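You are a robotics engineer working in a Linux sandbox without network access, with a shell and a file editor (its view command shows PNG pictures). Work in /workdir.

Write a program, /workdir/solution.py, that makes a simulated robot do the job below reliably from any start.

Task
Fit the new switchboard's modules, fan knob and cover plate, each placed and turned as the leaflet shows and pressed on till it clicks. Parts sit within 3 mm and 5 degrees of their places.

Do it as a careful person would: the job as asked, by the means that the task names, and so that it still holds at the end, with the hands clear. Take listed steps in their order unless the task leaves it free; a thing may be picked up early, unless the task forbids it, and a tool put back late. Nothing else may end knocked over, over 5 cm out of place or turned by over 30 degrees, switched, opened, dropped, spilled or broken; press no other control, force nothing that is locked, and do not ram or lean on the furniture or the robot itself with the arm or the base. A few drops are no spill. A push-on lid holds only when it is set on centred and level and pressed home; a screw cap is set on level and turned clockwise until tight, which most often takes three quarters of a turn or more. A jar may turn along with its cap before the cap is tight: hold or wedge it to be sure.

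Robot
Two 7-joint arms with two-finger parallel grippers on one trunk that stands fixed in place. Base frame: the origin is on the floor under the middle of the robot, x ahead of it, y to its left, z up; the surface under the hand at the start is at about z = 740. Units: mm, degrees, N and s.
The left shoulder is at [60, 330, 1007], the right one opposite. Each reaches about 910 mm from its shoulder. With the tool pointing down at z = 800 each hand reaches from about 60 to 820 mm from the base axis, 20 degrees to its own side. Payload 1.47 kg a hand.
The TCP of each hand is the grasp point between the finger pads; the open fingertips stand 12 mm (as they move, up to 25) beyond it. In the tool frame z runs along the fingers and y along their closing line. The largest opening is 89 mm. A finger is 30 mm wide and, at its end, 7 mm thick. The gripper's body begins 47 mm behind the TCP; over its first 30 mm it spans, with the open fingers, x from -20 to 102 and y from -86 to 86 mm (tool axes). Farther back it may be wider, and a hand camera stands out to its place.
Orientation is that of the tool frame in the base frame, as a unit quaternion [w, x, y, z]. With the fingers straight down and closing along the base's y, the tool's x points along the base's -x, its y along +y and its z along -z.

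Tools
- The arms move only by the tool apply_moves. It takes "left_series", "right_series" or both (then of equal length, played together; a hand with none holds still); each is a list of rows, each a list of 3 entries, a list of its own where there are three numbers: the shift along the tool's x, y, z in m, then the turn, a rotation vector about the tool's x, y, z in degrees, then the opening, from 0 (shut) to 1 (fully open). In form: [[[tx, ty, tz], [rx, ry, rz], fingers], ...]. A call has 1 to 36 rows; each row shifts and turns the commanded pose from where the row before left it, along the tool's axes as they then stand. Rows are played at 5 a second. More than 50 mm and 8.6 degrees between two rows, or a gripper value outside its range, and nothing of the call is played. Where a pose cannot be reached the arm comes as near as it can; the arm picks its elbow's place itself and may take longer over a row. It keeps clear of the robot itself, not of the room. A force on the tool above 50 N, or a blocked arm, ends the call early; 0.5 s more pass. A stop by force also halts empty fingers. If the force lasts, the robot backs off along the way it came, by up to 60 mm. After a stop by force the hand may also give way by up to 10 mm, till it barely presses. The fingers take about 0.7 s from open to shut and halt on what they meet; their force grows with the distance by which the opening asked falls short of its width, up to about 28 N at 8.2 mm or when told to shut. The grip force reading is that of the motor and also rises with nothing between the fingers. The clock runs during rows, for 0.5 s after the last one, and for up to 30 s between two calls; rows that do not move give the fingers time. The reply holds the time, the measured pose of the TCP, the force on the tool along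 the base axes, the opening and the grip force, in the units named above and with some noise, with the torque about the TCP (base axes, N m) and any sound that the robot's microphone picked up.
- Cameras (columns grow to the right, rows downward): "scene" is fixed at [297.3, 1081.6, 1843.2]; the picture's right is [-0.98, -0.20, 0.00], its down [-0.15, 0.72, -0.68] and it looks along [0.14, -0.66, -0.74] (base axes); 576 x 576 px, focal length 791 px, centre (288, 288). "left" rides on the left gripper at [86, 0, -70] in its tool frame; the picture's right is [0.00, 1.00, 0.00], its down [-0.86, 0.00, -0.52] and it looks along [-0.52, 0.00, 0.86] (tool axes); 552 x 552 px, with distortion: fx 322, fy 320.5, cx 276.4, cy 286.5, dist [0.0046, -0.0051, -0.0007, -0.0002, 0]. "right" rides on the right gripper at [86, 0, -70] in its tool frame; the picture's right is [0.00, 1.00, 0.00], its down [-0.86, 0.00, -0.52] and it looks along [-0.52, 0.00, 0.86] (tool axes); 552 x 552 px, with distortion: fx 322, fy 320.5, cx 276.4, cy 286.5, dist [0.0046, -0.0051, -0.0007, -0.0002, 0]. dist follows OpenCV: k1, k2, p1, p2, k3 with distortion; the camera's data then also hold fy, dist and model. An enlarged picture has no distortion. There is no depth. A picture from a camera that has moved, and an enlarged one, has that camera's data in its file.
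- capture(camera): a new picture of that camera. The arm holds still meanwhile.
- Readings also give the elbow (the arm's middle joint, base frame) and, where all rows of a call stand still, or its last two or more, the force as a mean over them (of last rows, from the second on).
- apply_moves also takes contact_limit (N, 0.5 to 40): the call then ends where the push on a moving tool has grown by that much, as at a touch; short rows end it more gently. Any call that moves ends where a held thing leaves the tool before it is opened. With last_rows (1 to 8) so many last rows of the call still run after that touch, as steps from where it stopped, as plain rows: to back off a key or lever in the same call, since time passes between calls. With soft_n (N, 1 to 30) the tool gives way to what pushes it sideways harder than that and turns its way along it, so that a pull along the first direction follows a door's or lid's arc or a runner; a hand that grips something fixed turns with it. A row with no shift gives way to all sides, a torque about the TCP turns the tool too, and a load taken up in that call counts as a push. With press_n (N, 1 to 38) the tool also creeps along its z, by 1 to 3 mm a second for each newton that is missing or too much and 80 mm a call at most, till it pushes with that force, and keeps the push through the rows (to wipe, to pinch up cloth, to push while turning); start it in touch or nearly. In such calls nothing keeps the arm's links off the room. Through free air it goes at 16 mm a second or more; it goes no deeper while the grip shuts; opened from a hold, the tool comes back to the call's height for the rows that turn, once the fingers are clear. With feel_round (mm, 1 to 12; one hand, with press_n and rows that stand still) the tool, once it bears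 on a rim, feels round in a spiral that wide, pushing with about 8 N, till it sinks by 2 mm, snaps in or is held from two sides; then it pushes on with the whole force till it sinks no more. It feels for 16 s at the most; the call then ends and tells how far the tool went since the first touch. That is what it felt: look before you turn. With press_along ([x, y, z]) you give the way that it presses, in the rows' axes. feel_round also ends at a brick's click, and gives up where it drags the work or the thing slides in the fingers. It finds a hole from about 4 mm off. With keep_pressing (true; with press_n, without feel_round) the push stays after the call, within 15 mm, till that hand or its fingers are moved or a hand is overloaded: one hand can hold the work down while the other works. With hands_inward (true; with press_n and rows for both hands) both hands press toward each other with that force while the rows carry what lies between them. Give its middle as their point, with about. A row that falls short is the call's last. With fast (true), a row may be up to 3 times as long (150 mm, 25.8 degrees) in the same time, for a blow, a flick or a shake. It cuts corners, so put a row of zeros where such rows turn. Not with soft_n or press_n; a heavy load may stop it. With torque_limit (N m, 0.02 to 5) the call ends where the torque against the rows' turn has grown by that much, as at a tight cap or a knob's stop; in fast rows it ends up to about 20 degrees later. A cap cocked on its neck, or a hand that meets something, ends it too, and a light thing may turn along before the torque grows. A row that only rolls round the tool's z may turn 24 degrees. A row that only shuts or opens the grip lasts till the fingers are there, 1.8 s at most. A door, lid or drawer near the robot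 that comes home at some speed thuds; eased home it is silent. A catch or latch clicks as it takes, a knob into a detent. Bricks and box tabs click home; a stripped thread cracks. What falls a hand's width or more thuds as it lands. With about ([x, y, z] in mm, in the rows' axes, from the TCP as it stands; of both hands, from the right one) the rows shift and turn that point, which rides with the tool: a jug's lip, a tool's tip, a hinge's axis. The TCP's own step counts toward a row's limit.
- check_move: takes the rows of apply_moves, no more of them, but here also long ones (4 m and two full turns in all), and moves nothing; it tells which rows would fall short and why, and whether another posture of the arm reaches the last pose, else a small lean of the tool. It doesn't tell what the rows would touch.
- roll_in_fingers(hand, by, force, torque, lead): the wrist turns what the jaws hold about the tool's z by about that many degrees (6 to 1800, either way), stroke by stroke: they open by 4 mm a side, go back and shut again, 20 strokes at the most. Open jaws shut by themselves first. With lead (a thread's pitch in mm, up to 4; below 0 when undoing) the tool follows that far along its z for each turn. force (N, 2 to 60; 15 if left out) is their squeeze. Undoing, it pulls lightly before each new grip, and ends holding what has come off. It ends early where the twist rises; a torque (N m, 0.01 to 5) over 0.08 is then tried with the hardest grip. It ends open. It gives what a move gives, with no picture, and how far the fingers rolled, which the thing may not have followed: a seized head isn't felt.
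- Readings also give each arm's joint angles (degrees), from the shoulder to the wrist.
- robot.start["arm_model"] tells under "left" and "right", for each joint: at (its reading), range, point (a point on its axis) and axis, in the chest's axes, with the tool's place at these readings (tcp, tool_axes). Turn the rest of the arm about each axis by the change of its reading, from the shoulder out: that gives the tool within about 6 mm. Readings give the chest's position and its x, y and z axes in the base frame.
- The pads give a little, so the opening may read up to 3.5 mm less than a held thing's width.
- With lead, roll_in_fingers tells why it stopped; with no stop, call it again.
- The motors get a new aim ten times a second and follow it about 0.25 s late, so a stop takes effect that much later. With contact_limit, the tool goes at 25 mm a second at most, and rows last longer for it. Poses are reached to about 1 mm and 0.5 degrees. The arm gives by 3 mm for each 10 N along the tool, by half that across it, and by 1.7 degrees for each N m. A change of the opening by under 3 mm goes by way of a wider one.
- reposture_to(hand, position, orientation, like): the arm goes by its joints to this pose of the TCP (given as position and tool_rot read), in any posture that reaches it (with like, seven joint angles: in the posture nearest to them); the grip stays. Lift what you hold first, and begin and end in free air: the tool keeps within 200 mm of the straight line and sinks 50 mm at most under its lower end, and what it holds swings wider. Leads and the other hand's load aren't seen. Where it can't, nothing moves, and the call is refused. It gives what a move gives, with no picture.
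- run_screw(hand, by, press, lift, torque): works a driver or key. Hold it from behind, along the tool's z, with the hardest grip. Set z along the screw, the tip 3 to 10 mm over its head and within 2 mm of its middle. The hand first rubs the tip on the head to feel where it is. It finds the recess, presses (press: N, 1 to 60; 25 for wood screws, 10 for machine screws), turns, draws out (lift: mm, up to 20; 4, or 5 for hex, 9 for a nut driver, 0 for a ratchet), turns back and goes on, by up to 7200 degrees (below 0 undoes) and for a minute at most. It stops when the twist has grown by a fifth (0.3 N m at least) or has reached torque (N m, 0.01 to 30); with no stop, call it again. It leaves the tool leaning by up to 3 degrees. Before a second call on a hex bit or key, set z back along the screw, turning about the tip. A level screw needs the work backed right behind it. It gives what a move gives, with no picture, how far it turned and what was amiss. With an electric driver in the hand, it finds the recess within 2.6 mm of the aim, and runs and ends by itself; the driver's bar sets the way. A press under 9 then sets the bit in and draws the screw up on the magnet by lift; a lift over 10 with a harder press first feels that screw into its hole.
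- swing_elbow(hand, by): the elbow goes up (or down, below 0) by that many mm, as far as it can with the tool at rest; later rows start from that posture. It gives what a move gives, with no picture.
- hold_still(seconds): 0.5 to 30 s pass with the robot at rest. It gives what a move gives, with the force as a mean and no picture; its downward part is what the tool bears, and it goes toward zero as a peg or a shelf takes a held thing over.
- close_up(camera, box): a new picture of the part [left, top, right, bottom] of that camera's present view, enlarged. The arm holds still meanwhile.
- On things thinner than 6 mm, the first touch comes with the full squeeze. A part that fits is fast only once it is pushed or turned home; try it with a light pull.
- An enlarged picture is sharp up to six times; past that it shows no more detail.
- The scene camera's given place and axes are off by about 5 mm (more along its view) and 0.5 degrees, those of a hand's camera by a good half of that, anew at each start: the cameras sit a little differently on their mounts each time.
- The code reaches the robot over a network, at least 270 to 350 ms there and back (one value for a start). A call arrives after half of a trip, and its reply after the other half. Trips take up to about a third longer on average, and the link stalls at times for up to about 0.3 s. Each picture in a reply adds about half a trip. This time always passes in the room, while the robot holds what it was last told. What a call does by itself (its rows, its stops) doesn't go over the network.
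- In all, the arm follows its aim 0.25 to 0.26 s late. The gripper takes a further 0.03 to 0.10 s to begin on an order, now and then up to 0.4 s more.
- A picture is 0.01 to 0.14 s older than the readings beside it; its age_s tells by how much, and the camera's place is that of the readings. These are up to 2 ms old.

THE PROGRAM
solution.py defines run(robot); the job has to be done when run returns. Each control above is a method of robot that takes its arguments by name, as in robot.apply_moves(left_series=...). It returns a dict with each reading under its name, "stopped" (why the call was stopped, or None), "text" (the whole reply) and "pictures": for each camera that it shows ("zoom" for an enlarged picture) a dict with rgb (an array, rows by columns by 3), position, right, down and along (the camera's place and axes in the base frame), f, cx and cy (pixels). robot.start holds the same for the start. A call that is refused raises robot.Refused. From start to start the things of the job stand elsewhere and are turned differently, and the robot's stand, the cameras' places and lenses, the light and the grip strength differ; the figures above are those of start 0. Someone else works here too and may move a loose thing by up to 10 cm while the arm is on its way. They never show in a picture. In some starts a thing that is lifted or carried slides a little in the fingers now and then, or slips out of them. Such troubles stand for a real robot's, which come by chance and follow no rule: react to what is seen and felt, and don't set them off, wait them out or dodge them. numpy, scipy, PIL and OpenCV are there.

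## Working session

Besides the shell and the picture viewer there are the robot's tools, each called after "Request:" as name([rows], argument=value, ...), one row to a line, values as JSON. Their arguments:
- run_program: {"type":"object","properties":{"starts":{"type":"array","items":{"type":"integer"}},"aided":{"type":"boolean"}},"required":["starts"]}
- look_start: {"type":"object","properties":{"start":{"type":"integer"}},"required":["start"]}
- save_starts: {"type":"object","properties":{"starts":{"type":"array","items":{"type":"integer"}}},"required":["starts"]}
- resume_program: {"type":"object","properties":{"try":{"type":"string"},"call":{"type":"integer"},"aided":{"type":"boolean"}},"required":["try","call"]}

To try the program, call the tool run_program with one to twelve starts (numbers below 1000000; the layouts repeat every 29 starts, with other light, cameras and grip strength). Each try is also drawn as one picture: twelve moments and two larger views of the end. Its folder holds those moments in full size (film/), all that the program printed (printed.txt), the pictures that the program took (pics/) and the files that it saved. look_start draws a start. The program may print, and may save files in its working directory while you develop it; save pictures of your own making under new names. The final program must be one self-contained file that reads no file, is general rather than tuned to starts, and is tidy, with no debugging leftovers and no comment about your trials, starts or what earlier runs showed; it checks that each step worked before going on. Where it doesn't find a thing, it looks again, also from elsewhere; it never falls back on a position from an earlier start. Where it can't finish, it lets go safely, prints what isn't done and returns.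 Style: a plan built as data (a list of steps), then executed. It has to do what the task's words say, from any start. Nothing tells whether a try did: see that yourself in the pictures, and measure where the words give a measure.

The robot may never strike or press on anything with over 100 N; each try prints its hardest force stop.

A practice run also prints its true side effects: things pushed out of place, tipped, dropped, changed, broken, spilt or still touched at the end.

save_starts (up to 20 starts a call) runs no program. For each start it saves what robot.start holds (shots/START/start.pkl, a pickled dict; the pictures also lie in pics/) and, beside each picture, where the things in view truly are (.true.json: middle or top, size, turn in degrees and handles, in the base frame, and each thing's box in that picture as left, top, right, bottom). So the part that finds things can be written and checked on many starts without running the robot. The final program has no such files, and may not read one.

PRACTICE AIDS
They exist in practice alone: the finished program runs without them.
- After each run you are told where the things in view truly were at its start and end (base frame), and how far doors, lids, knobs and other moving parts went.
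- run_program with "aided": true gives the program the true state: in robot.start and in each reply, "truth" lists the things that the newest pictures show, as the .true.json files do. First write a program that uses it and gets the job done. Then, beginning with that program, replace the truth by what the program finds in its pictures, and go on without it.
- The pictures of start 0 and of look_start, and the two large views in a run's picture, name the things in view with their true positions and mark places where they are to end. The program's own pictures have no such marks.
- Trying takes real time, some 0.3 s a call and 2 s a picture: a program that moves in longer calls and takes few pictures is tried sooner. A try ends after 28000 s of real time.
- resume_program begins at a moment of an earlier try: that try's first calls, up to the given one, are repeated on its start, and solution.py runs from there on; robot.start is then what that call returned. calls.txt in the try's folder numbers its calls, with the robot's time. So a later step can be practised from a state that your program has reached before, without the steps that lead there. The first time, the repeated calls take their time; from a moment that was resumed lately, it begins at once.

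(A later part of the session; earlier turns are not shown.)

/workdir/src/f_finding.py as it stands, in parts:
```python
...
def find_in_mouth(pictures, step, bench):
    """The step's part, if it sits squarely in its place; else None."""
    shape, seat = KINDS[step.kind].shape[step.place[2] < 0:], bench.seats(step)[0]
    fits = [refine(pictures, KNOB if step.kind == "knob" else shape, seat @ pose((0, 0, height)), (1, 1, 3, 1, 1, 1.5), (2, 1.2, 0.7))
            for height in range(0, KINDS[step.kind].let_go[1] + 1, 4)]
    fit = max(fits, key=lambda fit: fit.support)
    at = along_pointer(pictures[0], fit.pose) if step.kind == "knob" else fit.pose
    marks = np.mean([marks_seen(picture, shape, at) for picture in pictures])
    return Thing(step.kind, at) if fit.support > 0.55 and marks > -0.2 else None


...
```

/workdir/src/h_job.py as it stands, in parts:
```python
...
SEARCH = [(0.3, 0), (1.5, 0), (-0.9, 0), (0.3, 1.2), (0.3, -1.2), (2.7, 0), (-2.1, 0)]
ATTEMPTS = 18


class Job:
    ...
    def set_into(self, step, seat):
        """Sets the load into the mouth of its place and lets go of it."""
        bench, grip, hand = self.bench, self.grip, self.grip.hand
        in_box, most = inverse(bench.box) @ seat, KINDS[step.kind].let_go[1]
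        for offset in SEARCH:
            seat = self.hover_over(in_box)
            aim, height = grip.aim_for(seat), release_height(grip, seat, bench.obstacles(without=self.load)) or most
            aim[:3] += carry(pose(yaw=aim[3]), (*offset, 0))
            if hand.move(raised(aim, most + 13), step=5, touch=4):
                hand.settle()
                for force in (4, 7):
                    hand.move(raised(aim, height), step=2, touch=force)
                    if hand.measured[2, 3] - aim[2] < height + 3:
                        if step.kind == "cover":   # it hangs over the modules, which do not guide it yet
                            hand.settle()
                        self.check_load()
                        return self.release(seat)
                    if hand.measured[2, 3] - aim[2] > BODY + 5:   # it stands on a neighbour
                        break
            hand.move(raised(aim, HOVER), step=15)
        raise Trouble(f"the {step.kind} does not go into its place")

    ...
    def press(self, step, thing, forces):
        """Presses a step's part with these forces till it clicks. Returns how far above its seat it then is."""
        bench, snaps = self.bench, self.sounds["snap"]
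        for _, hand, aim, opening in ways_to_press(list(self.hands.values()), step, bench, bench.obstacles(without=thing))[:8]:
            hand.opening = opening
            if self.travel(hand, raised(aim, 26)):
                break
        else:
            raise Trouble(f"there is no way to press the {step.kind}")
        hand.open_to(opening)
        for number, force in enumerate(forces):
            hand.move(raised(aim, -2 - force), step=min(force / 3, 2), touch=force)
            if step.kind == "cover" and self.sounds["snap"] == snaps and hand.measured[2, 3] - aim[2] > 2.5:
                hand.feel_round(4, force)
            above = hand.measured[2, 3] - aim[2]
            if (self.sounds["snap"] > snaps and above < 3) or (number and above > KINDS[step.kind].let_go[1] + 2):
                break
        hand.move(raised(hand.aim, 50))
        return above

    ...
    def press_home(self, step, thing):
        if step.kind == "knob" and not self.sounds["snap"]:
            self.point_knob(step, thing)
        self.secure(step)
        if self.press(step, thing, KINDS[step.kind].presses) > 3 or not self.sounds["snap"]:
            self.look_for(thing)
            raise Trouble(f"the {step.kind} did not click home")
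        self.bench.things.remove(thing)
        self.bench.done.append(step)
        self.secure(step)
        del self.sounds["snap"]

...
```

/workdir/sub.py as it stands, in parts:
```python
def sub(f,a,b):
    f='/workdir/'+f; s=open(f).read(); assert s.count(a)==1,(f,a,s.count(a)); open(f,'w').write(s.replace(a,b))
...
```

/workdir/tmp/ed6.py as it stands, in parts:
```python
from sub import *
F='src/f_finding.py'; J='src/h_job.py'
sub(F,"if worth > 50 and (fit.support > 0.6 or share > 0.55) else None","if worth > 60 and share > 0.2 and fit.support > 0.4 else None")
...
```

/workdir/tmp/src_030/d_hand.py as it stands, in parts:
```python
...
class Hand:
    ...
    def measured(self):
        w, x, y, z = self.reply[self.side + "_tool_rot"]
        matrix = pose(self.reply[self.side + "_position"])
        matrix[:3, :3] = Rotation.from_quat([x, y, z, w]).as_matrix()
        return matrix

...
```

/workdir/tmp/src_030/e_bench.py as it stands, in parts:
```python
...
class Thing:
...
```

```bash
cd /workdir && cat > tmp/ed.py <<'EOF'
from sub import *
sub('src/f_finding.py','''    return Thing(step.kind, at) if fit.support > 0.55 and marks > -0.2 else None''',
'''    needed = 0.3 if step.kind == "knob" else 0.55   # the knob is as grey as the plate behind it
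    return Thing(step.kind, at) if fit.support > needed and marks > -0.2 else None''')
sub('src/h_job.py','''                    if hand.measured[2, 3] - aim[2] < height + 3:
''','''                    if hand.measured[2, 3] - aim[2] < max(height + 3, -step.place[2] - 3.5):
''')
sub('src/h_job.py','snaps and above < 3)','snaps and above < SEATED)')
sub('src/h_job.py','presses) > 3 or','presses) > SEATED or')
sub('src/h_job.py','ATTEMPTS = 18\n','SEATED = 5.0   # a part that has clicked is never felt higher above its seat than this\nATTEMPTS = 18\n')
EOF
./py tmp/ed.py; for r in 343 359 364 357 362 344; do echo == $r; tac runs/031_start$r/printed.txt | sed '/DROP/q' | tac | grep "examine\|identify\|cover p" | head -5 | cut -c1-175; done
```

```text
== 343
434  899.9   examine [72, 73, 74] None [712.9 -79.4 809.3] y-94.2 t160.5 knob w31 sh0.79 sup0.39  | err [-1.   1.1  1.3] y-14.2 tilt0
452  955.6   identify p79 [ 644. -152.  740.] None [ 646.8 -160.9  740.1] y-90.2 t0.0 knob w-106 sh-1.12 sup0.12  | err [-67.2 -82.9 -53.4] y-10.2 tilt0
456  962.9   identify p81 [ 673. -155.  740.] None [ 677.2 -151.9  739.5] y-88.5 t0.0 knob w-144 sh-0.84 sup0.25  | err [-36.8 -73.9 -54. ] y-8.5 tilt0
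457  962.9   identify p82 [ 622. -156.  740.] None [ 619.  -136.2  740.1] y92.0 t0.0 indicator w-128 sh-0.22 sup0.37  | err [ -36.  -196.2  -33.9] y-180.0 tilt0
479  999.0   examine [86, 87, 88] None [ 685.4 -154.4  753.2] y30.6 t84.1 knob w-88 sh-0.67 sup0.23  | err [-32.4 -70.  -47.1] y110.6 tilt0
== 359
617 1392.7   examine [116, 117, 118] None [728.4  59.  810.6] y-56.9 t179.8 knob w8 sh0.76 sup0.28  | err [-3.6 26.   2.1] y53.1 tilt0
660 1490.4   examine [127, 128, 129] None [732.1  51.1 812.1] y-16.9 t85.1 knob w27 sh0.77 sup0.39  | err [-0.4 10.6 11.7] y93.1 tilt0
702 1586.5   examine [138, 139, 140] None [733.   44.2 808.3] y174.6 t102.2 knob w40 sh0.77 sup0.42  | err [0.9 3.8 5.7] y-75.4 tilt0
== 364
498 1032.8   examine [85, 86, 87] None [606.2 126.4 805.4] y49.0 t105.1 knob w16 sh0.74 sup0.32  | err [-6.5 17.5 -7.5] y17.0 tilt0
541 1122.4   examine [96, 97, 98] None [639.8 161.8 804.2] y-89.9 t160.3 knob w-8 sh0.82 sup0.21  | err [ 27.3  59.8 -13.9] y-121.9 tilt0
554 1166.4   identify p102 [955. -43. 740.] None [937.9 -28.8 739.9] y-1.3 t0.0 regulator w-106 sh0.60 sup0.14  | err [ 295.9 -228.8  -34.1] y-20.3 tilt0
576 1197.0   examine [108] None [970.1 -29.2 752.8] y-85.8 t85.9 knob w0 sh0.57 sup0.35  | err [ 354.6 -138.7  -57.6] y-117.8 tilt0
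588 1225.2   examine [109, 110, 111] None [611.2 112.  806.6] y4.3 t85.9 knob w26 sh0.37 sup0.37  | err [ 3.1 13.  -3.8] y-27.7 tilt0
== 357
316  667.9   identify p64 [ 586. -177.  740.] None [ 586.4 -159.4  740.1] y0.2 t0.0 blank w-44 sh0.23 sup0.26  | err [  6.4 -62.4 -33.9] y91.2 tilt0
325  687.5   examine [65, 66, 67] None [ 584.6 -165.8  755.3] y44.9 t179.8 knob w-3 sh0.59 sup0.28  | err [ -1.4   9.2 -17.2] y-76.1 tilt180
334  714.7   examine [68, 69, 70] None [647.9 -54.8 819.4] y-134.1 t160.0 knob w16 sh0.70 sup0.34  | err [ 60.  122.   47.4] y104.9 tilt180
340  752.6   identify p72 [ 582. -189.  740.] None [ 578.6 -187.3  740.4] y-63.4 t0.0 knob w-11 sh0.74 sup0.42  | err [ -7.4 -12.3 -17.1] y175.6 tilt180
349  766.7   identify p75 [ 583. -171.  740.] None [ 576.6 -168.4  740.1] y-141.5 t0.0 knob w-34 sh0.71 sup0.42  | err [ -9.4   6.6 -17.4] y97.5 tilt180
== 362
395  847.0   identify p68 [719. 102. 740.] knob [719.4  88.3 740.2] y-71.4 t0.0 knob w176 sh0.90 sup0.67  | err [  1.4   2.3 -17.3] y0.6 tilt0
396  847.0   identify p69 [759. 294. 740.] None [761.2 306.5 739.9] y114.9 t0.0 knob w-127 sh-0.74 sup0.17  | err [ 43.2 220.5 -17.6] y-173.1 tilt0
402  864.7   identify p71 [721. 103. 740.] knob [717.7  86.7 740.2] y-71.5 t0.0 knob w178 sh0.89 sup0.74  | err [ -0.3   0.7 -17.3] y0.5 tilt0
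408  880.4   identify p73 [721. 101. 740.] knob [717.5  86.9 740.2] y-71.9 t0.0 knob w159 sh0.90 sup0.64  | err [ -0.5   0.9 -17.3] y0.1 tilt0
414  895.5   identify p75 [721. 101. 740.] knob [717.6  86.8 740.2] y-71.7 t0.0 knob w162 sh0.90 sup0.66  | err [ -0.4   0.8 -17.3] y0.3 tilt0
== 344
322  687.0   identify p54 [548. 160. 740.] None [565.3 145.8 740.4] y100.0 t0.0 blank w78 sh0.40 sup0.56  | err [-28.7  30.8 -33.6] y90.0 tilt0
323  687.0   identify p55 [541. 202. 740.] None [537.8 206.9 740.3] y-179.5 t0.0 knob w-123 sh-0.54 sup0.21  | err [-79.2 157.9 -63.2] y-9.5 tilt0
324  687.0   identify p56 [689. 266. 740.] None [692.8 282.9 740.6] y-87.8 t0.0 indicator w-171 sh-0.24 sup0.28  | err [-11.2 147.9 -33.4] y-97.8 tilt0
340  722.2   identify p61 [543. 204. 740.] None [534.3 211.9 740.5] y172.3 t0.0 knob w-151 sh-0.45 sup0.14  | err [-82.7 162.9 -63. ] y-17.7 tilt0
341  722.2   identify p62 [549. 167. 740.] None [541.3 156.4 740.2] y-79.7 t0.0 knob w29 sh0.57 sup0.28  | err [-75.7 107.4 -63.3] y90.3 tilt0
```

```bash
cd /workdir && ls && wc -l src/*.py && cat build.py
```

```text
base.py
build.py
dev.py
dump.py
exp.py
fit.py
hooks.py
lg
mont.py
mv.py
pics
py
runs
shots
solution.py
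src
start0
stitch.py
sub.py
tmp
util.py
   85 src/a_head.py
  140 src/b_shapes.py
  277 src/c_vision.py
  200 src/d_hand.py
  141 src/e_bench.py
  223 src/f_finding.py
  195 src/g_planning.py
  500 src/h_job.py
 1761 total
import glob,sys
s=''.join(open(f).read() for f in sorted(glob.glob('/workdir/src/*.py')))
if '--dev' in sys.argv:
    s=s.replace('    return Thing(kind, fit.pose) if fit.support > 0.6 and (sh','    identify.last = sorted(judged, key=lambda entry: -entry[0])\n    return Thing(kind, fit.pose) if fit.support > 0.6 and (sh').replace('    return Thing(kind, fit.pose, astray=True)','    examine.last = sorted(judged, key=lambda entry: -entry[0])\n    return Thing(kind, fit.pose, astray=True)')
    s+=open('/workdir/hooks.py').read()
for a in sys.argv[1:]:
    if a.endswith('.py'): s+='\n'+open(a).read()
open('/workdir/solution.py','w').write(s); compile(s,'solution.py','exec'); print(len(s.splitlines()),'lines')
```

```bash
cd /workdir && cat src/a_head.py src/b_shapes.py
```

```text
"""Fits the switchboard's modules, fan knob and cover plate as the leaflet shows.

The hand cameras are calibrated on the box, and every thing is found by matching its shape to the
pictures. Each part is gripped by its face, set into the mouth of its place, let go, and only then
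pressed home with the fingertips: a part that clicks while it is gripped can lever others out.
Lengths are in mm and angles in degrees; a pose is a 4 x 4 matrix in the base frame.
"""
import contextlib
import copy
import functools
import itertools
import math
import re
from collections import Counter
from dataclasses import dataclass

import cv2
import numpy as np
from scipy.ndimage import map_coordinates
from scipy.optimize import least_squares
from scipy.spatial import ConvexHull
from scipy.spatial.transform import Rotation


class Trouble(Exception):
    """A step did not go as planned, but can be tried again."""


class Failure(Exception):
    """The job cannot be finished."""


# ---------------------------------------------------------------- poses

def pose(position=(0, 0, 0), yaw=0.0, pitch=0.0, roll=0.0):
    (cy, sy), (cp, sp), (cr, sr) = [(math.cos(angle), math.sin(angle)) for angle in map(math.radians, (yaw, pitch, roll))]
    return np.array([[cy * cp, cy * sp * sr - sy * cr, cy * sp * cr + sy * sr, position[0]],
                     [sy * cp, sy * sp * sr + cy * cr, sy * sp * cr - cy * sr, position[1]],
                     [-sp, cp * sr, cp * cr, position[2]],
                     [0, 0, 0, 1]])


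def nudge(change):
    """The pose of a shift (first three numbers) and a rotation vector (last three)."""
    matrix = np.eye(4)
    matrix[:3, :3] = Rotation.from_rotvec(np.array(change[3:], float), degrees=True).as_matrix()
    matrix[:3, 3] = change[:3]
    return matrix


def inverse(matrix):
    return np.linalg.inv(matrix)


def carry(matrix, points):
    return np.asarray(points, float) @ matrix[:3, :3].T + matrix[:3, 3]


def yaw_of(matrix):
    return math.degrees(math.atan2(matrix[1, 0], matrix[0, 0]))


def wrap(angle):
    return (angle + 180) % 360 - 180


def heading_vector(angle):
    return np.array([math.cos(math.radians(angle)), math.sin(math.radians(angle)), 0.0])


def apart(a, b):
    """Distance and angle between two poses."""
    turn = Rotation.from_matrix(a[:3, :3].T @ b[:3, :3]).magnitude()
    return float(np.linalg.norm(a[:3, 3] - b[:3, 3])), math.degrees(turn)


def halfway(a, b):
    change = inverse(a) @ b
    return a @ nudge(np.r_[change[:3, 3], Rotation.from_matrix(change[:3, :3]).as_rotvec(degrees=True)] / 2)


def span(limit, step):
    return np.arange(-round(limit / step), round(limit / step) + 1) * step


# ---------------------------------------------------------------- shapes
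# A shape is a list of convex solids from the bottom up. Its y axis points to the board's TOP.

class Solid:
    def __init__(self, outline, low, high, paint, slope=0.0):
        self.paint = paint
        self.flat = high - low < 0.2
        self.corners = np.array([(x, y, z) for x, y in outline for z in (low, high + slope * y)], float)
        self.planes = np.unique(ConvexHull(self.corners).equations.round(6), axis=0)

    def moved(self, matrix):
        other = Solid.__new__(Solid)
        normals = self.planes[:, :3] @ matrix[:3, :3].T
        other.paint, other.flat, other.corners = self.paint, self.flat, carry(matrix, self.corners)
        other.planes = np.column_stack([normals, self.planes[:, 3] - normals @ matrix[:3, 3]])
        return other

    def distances(self, points):
        """How far outside the points are (never more than they truly are)."""
        return (self.planes[:, :3] @ points.T + self.planes[:, 3:]).max(axis=0)


def block(width, length, low, high, paint=None, x=0.0, y=0.0, slope=0.0):
    outline = [(x + i * width / 2, y + j * length / 2) for i, j in ((-1, -1), (1, -1), (1, 1), (-1, 1))]
    return Solid(outline, low, high, paint, slope)


def disc(diameter, low, high, paint, x=0.0, y=0.0):
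    outline = [(x, y) + heading_vector(a)[:2] * diameter / 2 for a in range(0, 360, 15)]
    return Solid(outline, low, high, paint)


def placed(shape, matrix):
    return [solid.moved(matrix) for solid in shape]


def corners_of(shape):
    return np.concatenate([solid.corners for solid in shape])


PITCH, ROW, BODY, FACE, BOX_HEIGHT, TRAY_FLOOR, TRAY_RIM = 22.5, 34.5, 20.0, 28.9, 54.0, 4.0, 11.5
FIRM, GENTLE = (7, 12, 15, 18), (3, 4, 5, 7)   # a hard push on the knob levers the regulator out


@dataclass(frozen=True)
class Kind:
    shape: list          # as it is seen
    bulk: list           # as it stands in the way
    widths: tuple        # between the fingers, when they close along its x or its y
    waist: float         # the height at which they hold it
    top: float           # the height at which they press it
    let_go: tuple        # the least and the most that it may be above its seat when they let go
    presses: tuple       # the forces with which it is pressed, one after the other, till it clicks
    turns: tuple = (0,)  # yaws at which it looks and fits the same


def module(units, paint, details, top=FACE, turns=(0,)):
    width = units * PITCH - 0.65
    shape = [block(width - 3.5, 38.8, 0, BODY + 0.3, "dark"), block(width, 44.55, BODY + 0.3, FACE, paint)] + details
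    return Kind(shape, [solid for solid in shape if not solid.flat], (width, 44.55), 25.0, top, (10, 14), FIRM, turns)


def cover_frame(low, high):
    return ([block(44, 147, low, high, "gold", x=x) for x in (-90.5, 90.5)]
            + [block(225, length, low, high, "gold", y=y) for y, length in ((-65.5, 16), (0, 23), (65.5, 16))])


def dots(paint, *spots):
    return [disc(size, FACE, FACE + 0.1, paint, x, y) for x, y, size in spots]


def paddle(paint, dash):
    return [block(18.1, 39.6, FACE, 30.8, paint, slope=-0.057), block(8.9, 2.9, 32.3, 32.4, dash, y=-14.65)]


KNOB = [disc(26.2, 0, 13.5, "grey"), disc(24, 13.5, 14.9, "grey")]
KINDS = {
    "rocker": module(1, "light", paddle("light", "dark"), 31.5),
    "power": module(1, "light", paddle("red", "light"), 31.5),
    "indicator": module(1, "light", [block(14.85, 29.8, FACE, 30.9, "orange")], 31.5, (0, 180)),
    "charger": module(1, "dark", [block(6.7, 14.7, FACE, FACE + 0.1, "light"),
                                  block(4.4, 12.45, FACE + 0.1, FACE + 0.2, "blue")], turns=(0, 180)),
    "blank": module(1, "light", [], turns=(0, 180)),
    "socket": module(2, "light", dots("dark", (0, 10.75, 7.5), (-8.5, -1, 4.7), (8.5, -1, 4.7),
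                                      (-9.5, -11.55, 5.9), (9.5, -11.55, 5.9))),
    "regulator": module(2, "light", dots("red", (0, 17.9, 3.9)) + dots("dark", (12.65, -12.65, 2.3), (0, -17.9, 2.9))
                        + [disc(5.9, FACE, 38.3, "grey")]),
    "knob": Kind(KNOB + [block(2.05, 9.7, 14.9, 15, "light", y=7.35)], KNOB, (26.2, 26.2), 11.0, 15.0, (5, 8), GENTLE),
    "cover": Kind(cover_frame(7.3, 7.8), cover_frame(0, 8), (None, 23.0), 7.0, 8.0, (5, 16), FIRM, (0, 180)),
}
PARTS = [kind for kind in KINDS if kind != "cover"]


def leaflet_part(depth, paint):
    """The leaflet, which leans back from its lower edge, as far as this depth."""
    return Solid([(-210, 0), (210, 0), (210, depth), (-210, depth)], 0, 3, paint, slope=1.72)


LEAFLET = leaflet_part(155, "light")
BOX_BASE = block(290, 200, -BOX_HEIGHT, -38, "wood")
BOX_ARROW = block(44, 30, -38, -37, y=86)
BOX_HOUSING = block(222.3, 144.5, -38, -0.2, "light")


@dataclass(frozen=True)
class Step:
    """A part and its place: x and y from the middle of the box's top, z of the part's underside."""
    kind: str
    place: tuple


def slot(kind, row, first, units=1):
    return Step(kind, ((first + units / 2 - 3) * PITCH, row * ROW, -BODY))


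PLAN = [
    slot("rocker", 1, 0), slot("rocker", 1, 1), slot("rocker", 1, 2), slot("rocker", 1, 3),
    slot("regulator", 1, 4, 2),
    slot("socket", -1, 1, 2), slot("indicator", -1, 0),
    slot("power", -1, 3),
    slot("blank", -1, 5), slot("charger", -1, 4),
    Step("knob", (2 * PITCH, ROW, FACE - BODY)),
    Step("cover", (0.0, 0.0, 0.0)),
]


def standing_out(step):
    """What shows of a fitted part, in the box's frame."""
    shape = KINDS[step.kind].shape
    return placed(shape[1:] if step.place[2] < 0 else shape, pose(step.place))


def box_shape(done):
    """The box with the parts of these steps in it."""
    holes = [block(KINDS[step.kind].widths[0] - 1.95, 40.85, -0.1, 0, "dark", *step.place[:2])
             for step in PLAN if step.place[2] < 0 and step not in done]
    parts = sorted((solid for step in done for solid in standing_out(step)), key=lambda s: s.corners[:, 2].min())
    return [BOX_HOUSING, block(218.2, 140.1, -0.2, -0.1, "grey")] + holes + parts
```

```bash
cd /workdir && cat src/c_vision.py
```

```text
# ---------------------------------------------------------------- pictures

CAMERA_ON_TOOL = np.array([[0, -0.8557, -0.5175, 86], [1, 0, 0, 0], [0, -0.5175, 0.8557, -70], [0, 0, 0, 1]])
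# What a pixel counts for a paint, if it looks: light, dark, red, golden, or like the table or a tray.
GAINS = {
    "light": (1, -0.6, -1, -1, -1), "dark": (-0.6, 1, -1, -1, -0.8), "grey": (0.8, 0.8, -1, -1, -1),
    "red": (-0.3, -1, 1.3, -1, -0.3), "orange": (0, -0.8, -0.5, 0.3, 0.8), "blue": (0, 0.5, -1, -1, 1),
    "gold": (-0.2, -1, -1, 1, -1), "wood": (-0.8, -0.8, 0, 0, 0.8),
    "around": (-0.7, -0.3, -0.7, -0.7, 0), "nothing": (0, 0, 0, 0, 0),
}
# In which of a picture's tones a paint differs from what lies round it, and to which side.
CONTRASTS = {"light": (0, 1), "dark": (1, -1), "grey": (1, -1), "red": (0, -1), "orange": (0, -1),
             "blue": (0, -1), "gold": (2, 1)}


def ramp(values, low, high):
    return np.clip((values - low) / (high - low), 0, 1)


def level_grid(centre, cells, cell):
    """Points on a level square, x along its columns."""
    x, y = np.meshgrid(*[np.arange(-cells, cells + 1) * cell] * 2)
    return np.dstack([x, y, 0 * x]) + centre


def white_in(rgb):
    """A rough white balance: the colour of the lightest pixels that are nearly grey."""
    pixels = rgb.reshape(-1, 3)
    greys = pixels[(np.ptp(pixels, axis=1) <= 0.25 * pixels.max(axis=1)) & (pixels.max(axis=1) < 250)]
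    return np.median(greys[greys.min(axis=1) >= np.percentile(greys.min(axis=1), 70)], axis=0) + 1


class Picture:
    def __init__(self, data, hand_pose, mount, tint, covered_by):
        """hand_pose is the tool's pose, mount and tint the camera's errors, covered_by the solids in its way."""
        self.data, self.hand_pose = data, hand_pose
        self.pose = hand_pose @ CAMERA_ON_TOOL @ nudge(mount)
        self.size = data["rgb"].shape[0]
        rgb = np.minimum(data["rgb"] * (tint.max() / tint), 255).astype(np.float32)
        red, green, blue = np.moveaxis(cv2.GaussianBlur(rgb, (0, 0), 0.8), 2, 0)
        least, most = rgb.min(axis=2), rgb.max(axis=2)
        warmth, golden = (red - blue) / (most + 8), (green - (red + blue) / 2) / (most + 10)
        self.tones = np.stack([least, most + 1.5 * (most - least), green * np.clip(1 + 8 * golden, 0.3, 2.5)])
        warm, cool = ramp(warmth, 0.11, 0.23), ramp(-warmth, 0.2, 0.33)
        ground = most[(warm + cool > 0.9) & (most > 40)]
        brightness = most / (np.median(ground) if ground.size > 5000 else 130)
        warm, cool = warm * ramp(brightness, 0.22, 0.42), cool * ramp(brightness, 0.22, 0.42)
        light, neutral = ramp(brightness, 0.52, 0.87), 1 - warm - cool
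        reddish, gold = warm * ramp(-golden, 0.14, 0.22), warm * ramp(golden, 0.04, 0.08)
        self.looks = np.dstack([neutral * light, neutral * (1 - light), reddish, gold]).astype(np.float32)
        self.ground = np.dstack([(warm - gold) * (brightness > 0.5), cool]).astype(np.float32)
        self.clear = np.ones(most.shape, np.uint8)
        self.blank_out(covered_by, margin=1)

    def blank_out(self, solids, margin):
        for solid in solids:
            hull = self.hull(solid.corners)[1].astype(np.int32)
            cv2.fillConvexPoly(self.clear, hull, 0)
            cv2.polylines(self.clear, [hull], True, 0, 2 * margin)

    def project(self, points):
        local = (np.asarray(points, float) - self.pose[:3, 3]) @ self.pose[:3, :3]
        depth = np.maximum(local[..., 2], 5)
        x, y = local[..., 0] / depth, local[..., 1] / depth
        if "dist" in self.data:
            k1, k2, p1, p2, k3 = self.data["dist"]
            r2 = np.minimum(x * x + y * y, 2)
            gain = 1 + k1 * r2 + k2 * r2 ** 2 + k3 * r2 ** 3
            x, y = x * gain + 2 * p1 * x * y + p2 * (r2 + 2 * x * x), y * gain + p1 * (r2 + 2 * y * y) + 2 * p2 * x * y
        f = self.data["f"]
        return np.stack([self.data["cx"] + f * x, self.data["cy"] + self.data.get("fy", f) * y], axis=-1)

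    def hull(self, corners):
        """The corners that make a convex solid's outline, and their pixels."""
        pixels = self.project(corners)
        order = cv2.convexHull(pixels.astype(np.float32), returnPoints=False)[:, 0]
        return corners[order], pixels[order]

    def shows(self, pixels, border=2):
        inside = ((pixels > border) & (pixels < self.size - border)).all(axis=-1)
        index = np.clip(pixels, 0, self.size - 1).astype(int)
        return inside & (self.clear[index[..., 1], index[..., 0]] > 0)

    def pixels_per_mm(self, point):
        return self.data["f"] / max(carry(inverse(self.pose), point)[2], 20)

    def onto_plane(self, points, z):
        """Where the camera sees these points on the level plane at z."""
        eye = self.pose[:3, 3]
        return eye + (points - eye) * ((z - eye[2]) / (points[..., 2:] - eye[2]))

    def from_above(self, layers, centre, cells, cell):
        """Layers of the picture on level_grid(centre, cells, cell), and where they are known."""
        pixels = self.project(level_grid(centre, cells, cell)).astype(np.float32)
        layers = cv2.GaussianBlur(layers, (0, 0), max(0.4 * cell * self.pixels_per_mm(centre), 0.3))
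        known = self.shows(pixels).astype(np.float32)
        return cv2.remap(layers, pixels - 0.5, None, cv2.INTER_LINEAR) * known[..., None], known

    def back_to_front(self, shape, at):
        from_top = (self.pose[:3, 3] - at[:3, 3]) @ at[:3, 2] > shape[0].corners[:, 2].max()
        return shape if from_top else shape[::-1]


# ---------------------------------------------------------------- matching shapes by their colours

def draw(picture, shape, at, centre, cells, cell, rim):
    """The gains of a shape as the picture would show it on level_grid(centre, cells, cell)."""
    paints = ["nothing", "around"] + [solid.paint for solid in picture.back_to_front(shape, at)]
    canvas = np.zeros((4 * cells + 2,) * 2, np.uint8)
    for number, solid in enumerate(picture.back_to_front(shape, at), 2):
        flat = (picture.onto_plane(carry(at, solid.corners), centre[2]) - centre)[:, :2] * 2 / cell + 2 * cells + 0.5
        cv2.fillConvexPoly(canvas, cv2.convexHull((flat * 16).astype(np.int32)), number, shift=4)
    grown = cv2.dilate(canvas, np.ones((2 * round(2 * rim / cell) + 1,) * 2, np.uint8))
    canvas[(grown > 0) & (canvas == 0)] = 1
    gains = np.array([GAINS[paint] for paint in paints], np.float32)[canvas]
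    return cv2.resize(gains, None, fx=0.5, fy=0.5, interpolation=cv2.INTER_AREA)


def match(pictures, guesses, centre, within, radius, cell, rim=2.0):
    """Slides each guess (label, shape, pose) over the level plane through centre.

    Returns (score in mm2, share of the highest possible score, label, pose) for each, best first.
    """
    cells, slack = math.ceil(radius / cell), math.ceil(within / cell)
    views = [picture.from_above(picture.looks, centre, cells + slack, cell) for picture in pictures]
    results = []
    for label, shape, at in guesses:
        scores = highest = 0
        for picture, (looks, known) in zip(pictures, views):
            gains = draw(picture, shape, at, centre, cells, cell, rim)
            scores += cv2.matchTemplate(looks, np.ascontiguousarray(gains[..., :4] - gains[..., 4:]), cv2.TM_CCORR)
            scores += cv2.matchTemplate(known, np.ascontiguousarray(gains[..., 4]), cv2.TM_CCORR)
            highest += gains.max(axis=2).sum()
        _, best, _, (column, row) = cv2.minMaxLoc(scores)
        shift = pose(((column - slack) * cell, (row - slack) * cell, 0))
        results.append((best * cell ** 2 / len(pictures), best / highest, label, shift @ at))
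    return sorted(results, key=lambda result: -result[0])


# ---------------------------------------------------------------- fitting shapes to edges

@dataclass
class Outline:
    """Points on a shape's visible edges, with the way out of their solid in the picture."""
    points: np.ndarray
    normals: np.ndarray
    tones: np.ndarray
    signs: np.ndarray
    solids: np.ndarray


def within_hull(pixels, hull, margin):
    sides = np.roll(hull, -1, axis=0) - hull
    normals = np.column_stack([sides[:, 1], -sides[:, 0]]) / (np.linalg.norm(sides, axis=1)[:, None] + 1e-9)
    return (pixels @ normals.T - (hull * normals).sum(axis=1)).max(axis=1) < margin


def outline(picture, shape, at, spacing=1.5, hidden_by=()):
    order = picture.back_to_front(shape, at)
    hulls = [picture.hull(carry(at, solid.corners)) for solid in order]
    others = [picture.hull(solid.corners)[1] for solid in hidden_by]
    margin = 0.6 * picture.pixels_per_mm(at[:3, 3])
    pieces = []
    for number, (solid, (corners, hull)) in enumerate(zip(order, hulls)):
        ends = np.roll(corners, -1, axis=0)
        marks = np.r_[0, np.cumsum(np.linalg.norm(ends - corners, axis=1))]
        count = max(10, int(marks[-1] / spacing))
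        along = (np.arange(count) + 0.5) * marks[-1] / count
        side = np.searchsorted(marks, along) - 1
        points = corners[side] + (ends - corners)[side] * ((along - marks[side]) / np.diff(marks)[side])[:, None]
        way = (np.roll(hull, -1, axis=0) - hull)[side]
        normals = np.column_stack([way[:, 1], -way[:, 0]]) / (np.linalg.norm(way, axis=1)[:, None] + 1e-9)
        pixels = picture.project(points)
        keep = picture.shows(pixels, 4)
        rivals = [h for n, (s, (_, h)) in enumerate(zip(order, hulls))
                  if n > number or (n < number and s.paint == solid.paint and not solid.flat and not s.flat)]
        for rival in rivals + others:
            keep &= ~within_hull(pixels + normals * margin, rival, 0.3 * margin)
        label = np.tile([*CONTRASTS[solid.paint], shape.index(solid)], (keep.sum(), 1))
        pieces.append((points[keep], normals[keep], *label.T))
    return Outline(*[np.concatenate(column) for column in zip(*pieces)])


def find_edges(picture, edges, reach):
    """For each point of an outline: the pixel of the best edge within reach, and its contrast."""
    offsets = span(reach + 2, 0.5)
    pixels = picture.project(edges.points)
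    across = edges.normals[:, ::-1] * (1, -1)
    profile = 0
    for aside in (-1.5, 0, 1.5):
        at = (pixels + aside * across)[:, None] + edges.normals[:, None] * offsets[:, None] - 0.5
        layer = np.broadcast_to(edges.tones[:, None], at.shape[:2])
        profile = profile + map_coordinates(picture.tones, [layer, at[..., 1], at[..., 0]], order=1, mode="nearest") / 3
    inner, outer, offsets = profile[:, :-6], profile[:, 6:], offsets[3:-3]
    step = edges.signs[:, None] * (inner - outer)
    contrast = step / (inner + outer + 30)
    best = (np.minimum(contrast, 0.05 + 0.3 * contrast) * np.exp(-0.5 * (offsets / reach) ** 2)).argmax(axis=1)
    each = np.arange(len(best))
    weights = np.clip(step - 0.5 * step[each, best, None], 0, None) * (abs(offsets - offsets[best, None]) <= 2.5)
    offset = (weights * offsets).sum(axis=1) / (weights.sum(axis=1) + 1e-9)
    return pixels + edges.normals * offset[:, None], np.clip(contrast[each, best], 0, None)


@dataclass
class Fit:
    pose: np.ndarray
    support: float       # share of the outline that lies on an edge in the picture
    evidence: float      # the length that does, less the length that does not


def misfits(picture, shape, at, pivot, reach, spacing, hidden_by):
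    """A row for each point of an outline: its miss, tolerance, contrast and weight, and how it moves with the pose."""
    edges, scale = outline(picture, shape, at, spacing, hidden_by), picture.pixels_per_mm(at[:3, 3])
    if len(edges.points) < 12:
        return np.zeros((0, 10))
    found, contrast = find_edges(picture, edges, max(reach * scale, 2))
    pixels = picture.project(edges.points)
    moved = [picture.project(carry(pivot @ nudge(0.1 * unit) @ inverse(pivot), edges.points)) for unit in np.eye(6)]
    miss, *slopes = [((other - pixels) * edges.normals).sum(axis=1) / scale for other in [found] + moved]
    weight = ramp(contrast, 0.02, 0.12) * [0.1 if shape[n].paint == "grey" else 1 for n in edges.solids]
    return np.column_stack([miss, np.full(len(miss), max(0.35, 0.8 / scale)), contrast, weight, 10 * np.transpose(slopes)])


def refine(pictures, shape, at, freedom, reaches, pivot=None, spacing=1.5, hidden_by=()):
    """Pulls a shape onto the pictures' edges; freedom is how far it is likely to shift and turn about pivot."""
    pivot = at if pivot is None else pivot
    stiffness = np.diag(1 / np.maximum(freedom, 1e-4) ** 2)
    total, now = np.zeros(6), at
    for reach in reaches:
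        rows = np.concatenate([misfits(picture, shape, now, pivot, reach, spacing, hidden_by) for picture in pictures])
        if not len(rows):
            return Fit(at, 0.0, 0.0)
        (misses, tolerance, contrast, trust), slopes = rows[:, :4].T, rows[:, 4:]
        change = np.zeros(6)
        for width in np.geomspace(np.maximum(reach, tolerance), np.maximum(reach / 4, tolerance / 2), 6):
            weights = trust / (1 + ((misses - slopes @ change) / width) ** 2) ** 2 / (3 * tolerance ** 2)
            normal = slopes.T @ (slopes * weights[:, None]) + stiffness
            change = np.linalg.solve(normal, slopes.T @ (weights * misses) - stiffness @ total)
        total += change
        now = pivot @ nudge(total) @ inverse(pivot) @ at
    held = (abs(misses - slopes @ change) < 1.5 * tolerance) & (contrast > 0.04)
    return Fit(now, held.mean(), (2 * held - 1).sum() * spacing / len(pictures))


def contrast_across(tones, edges, pixels, distance):
    """How much the tones differ, the right way round, at this distance to either side of an outline."""
    inner, outer = [np.clip(pixels + side * distance * edges.normals, 0, tones.shape[1] - 1).astype(int) for side in (-1, 1)]
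    inner, outer = [tones[edges.tones, index[..., 1], index[..., 0]] for index in (inner, outer)]
    return edges.signs * (inner - outer) / (inner + outer + 30)


def marks_seen(picture, shape, at):
    """From -1 if the marks printed on a shape are missing, to 1 if they are all there."""
    edges = outline(picture, shape, at, 1.0)
    contrast = contrast_across(picture.tones, edges, picture.project(edges.points), 0.9 * picture.pixels_per_mm(at[:3, 3]))
    votes = [2 * ramp(value, 0.02, 0.08) - 1 for value, number in zip(contrast, edges.solids) if shape[number].flat]
    return sum(votes) / max(len(votes), 15)


def scan(picture, shape, at, ranges, grain, pivot=None, spacing=2.5, hidden_by=()):
    """Tries all shifts and turns about pivot in ranges; returns the pose whose outline meets the most edges."""
    pivot = at if pivot is None else pivot
    edges = outline(picture, shape, at, spacing, hidden_by)
    if len(edges.points) < 12:
        return at
    blur = max(0.5 * grain * picture.pixels_per_mm(at[:3, 3]), 0.7)
    tones = np.stack([cv2.GaussianBlur(tone, (0, 0), blur) for tone in picture.tones])
    local = carry(inverse(pivot), edges.points)
    shifts = np.array(list(itertools.product(*ranges[:3])), float)
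    changes, scores = [], []
    for turn in itertools.product(*ranges[3:]):
        pixels = picture.project(carry(pivot, carry(nudge((0, 0, 0, *turn)), local) + shifts[:, None]))
        scores.append((np.clip(contrast_across(tones, edges, pixels, blur), -0.05, 0.15) * picture.shows(pixels)).mean(axis=1))
        changes.append(np.column_stack([shifts, np.tile(turn, (len(shifts), 1))]))
    return pivot @ nudge(np.concatenate(changes)[np.concatenate(scores).argmax()]) @ inverse(pivot) @ at
```

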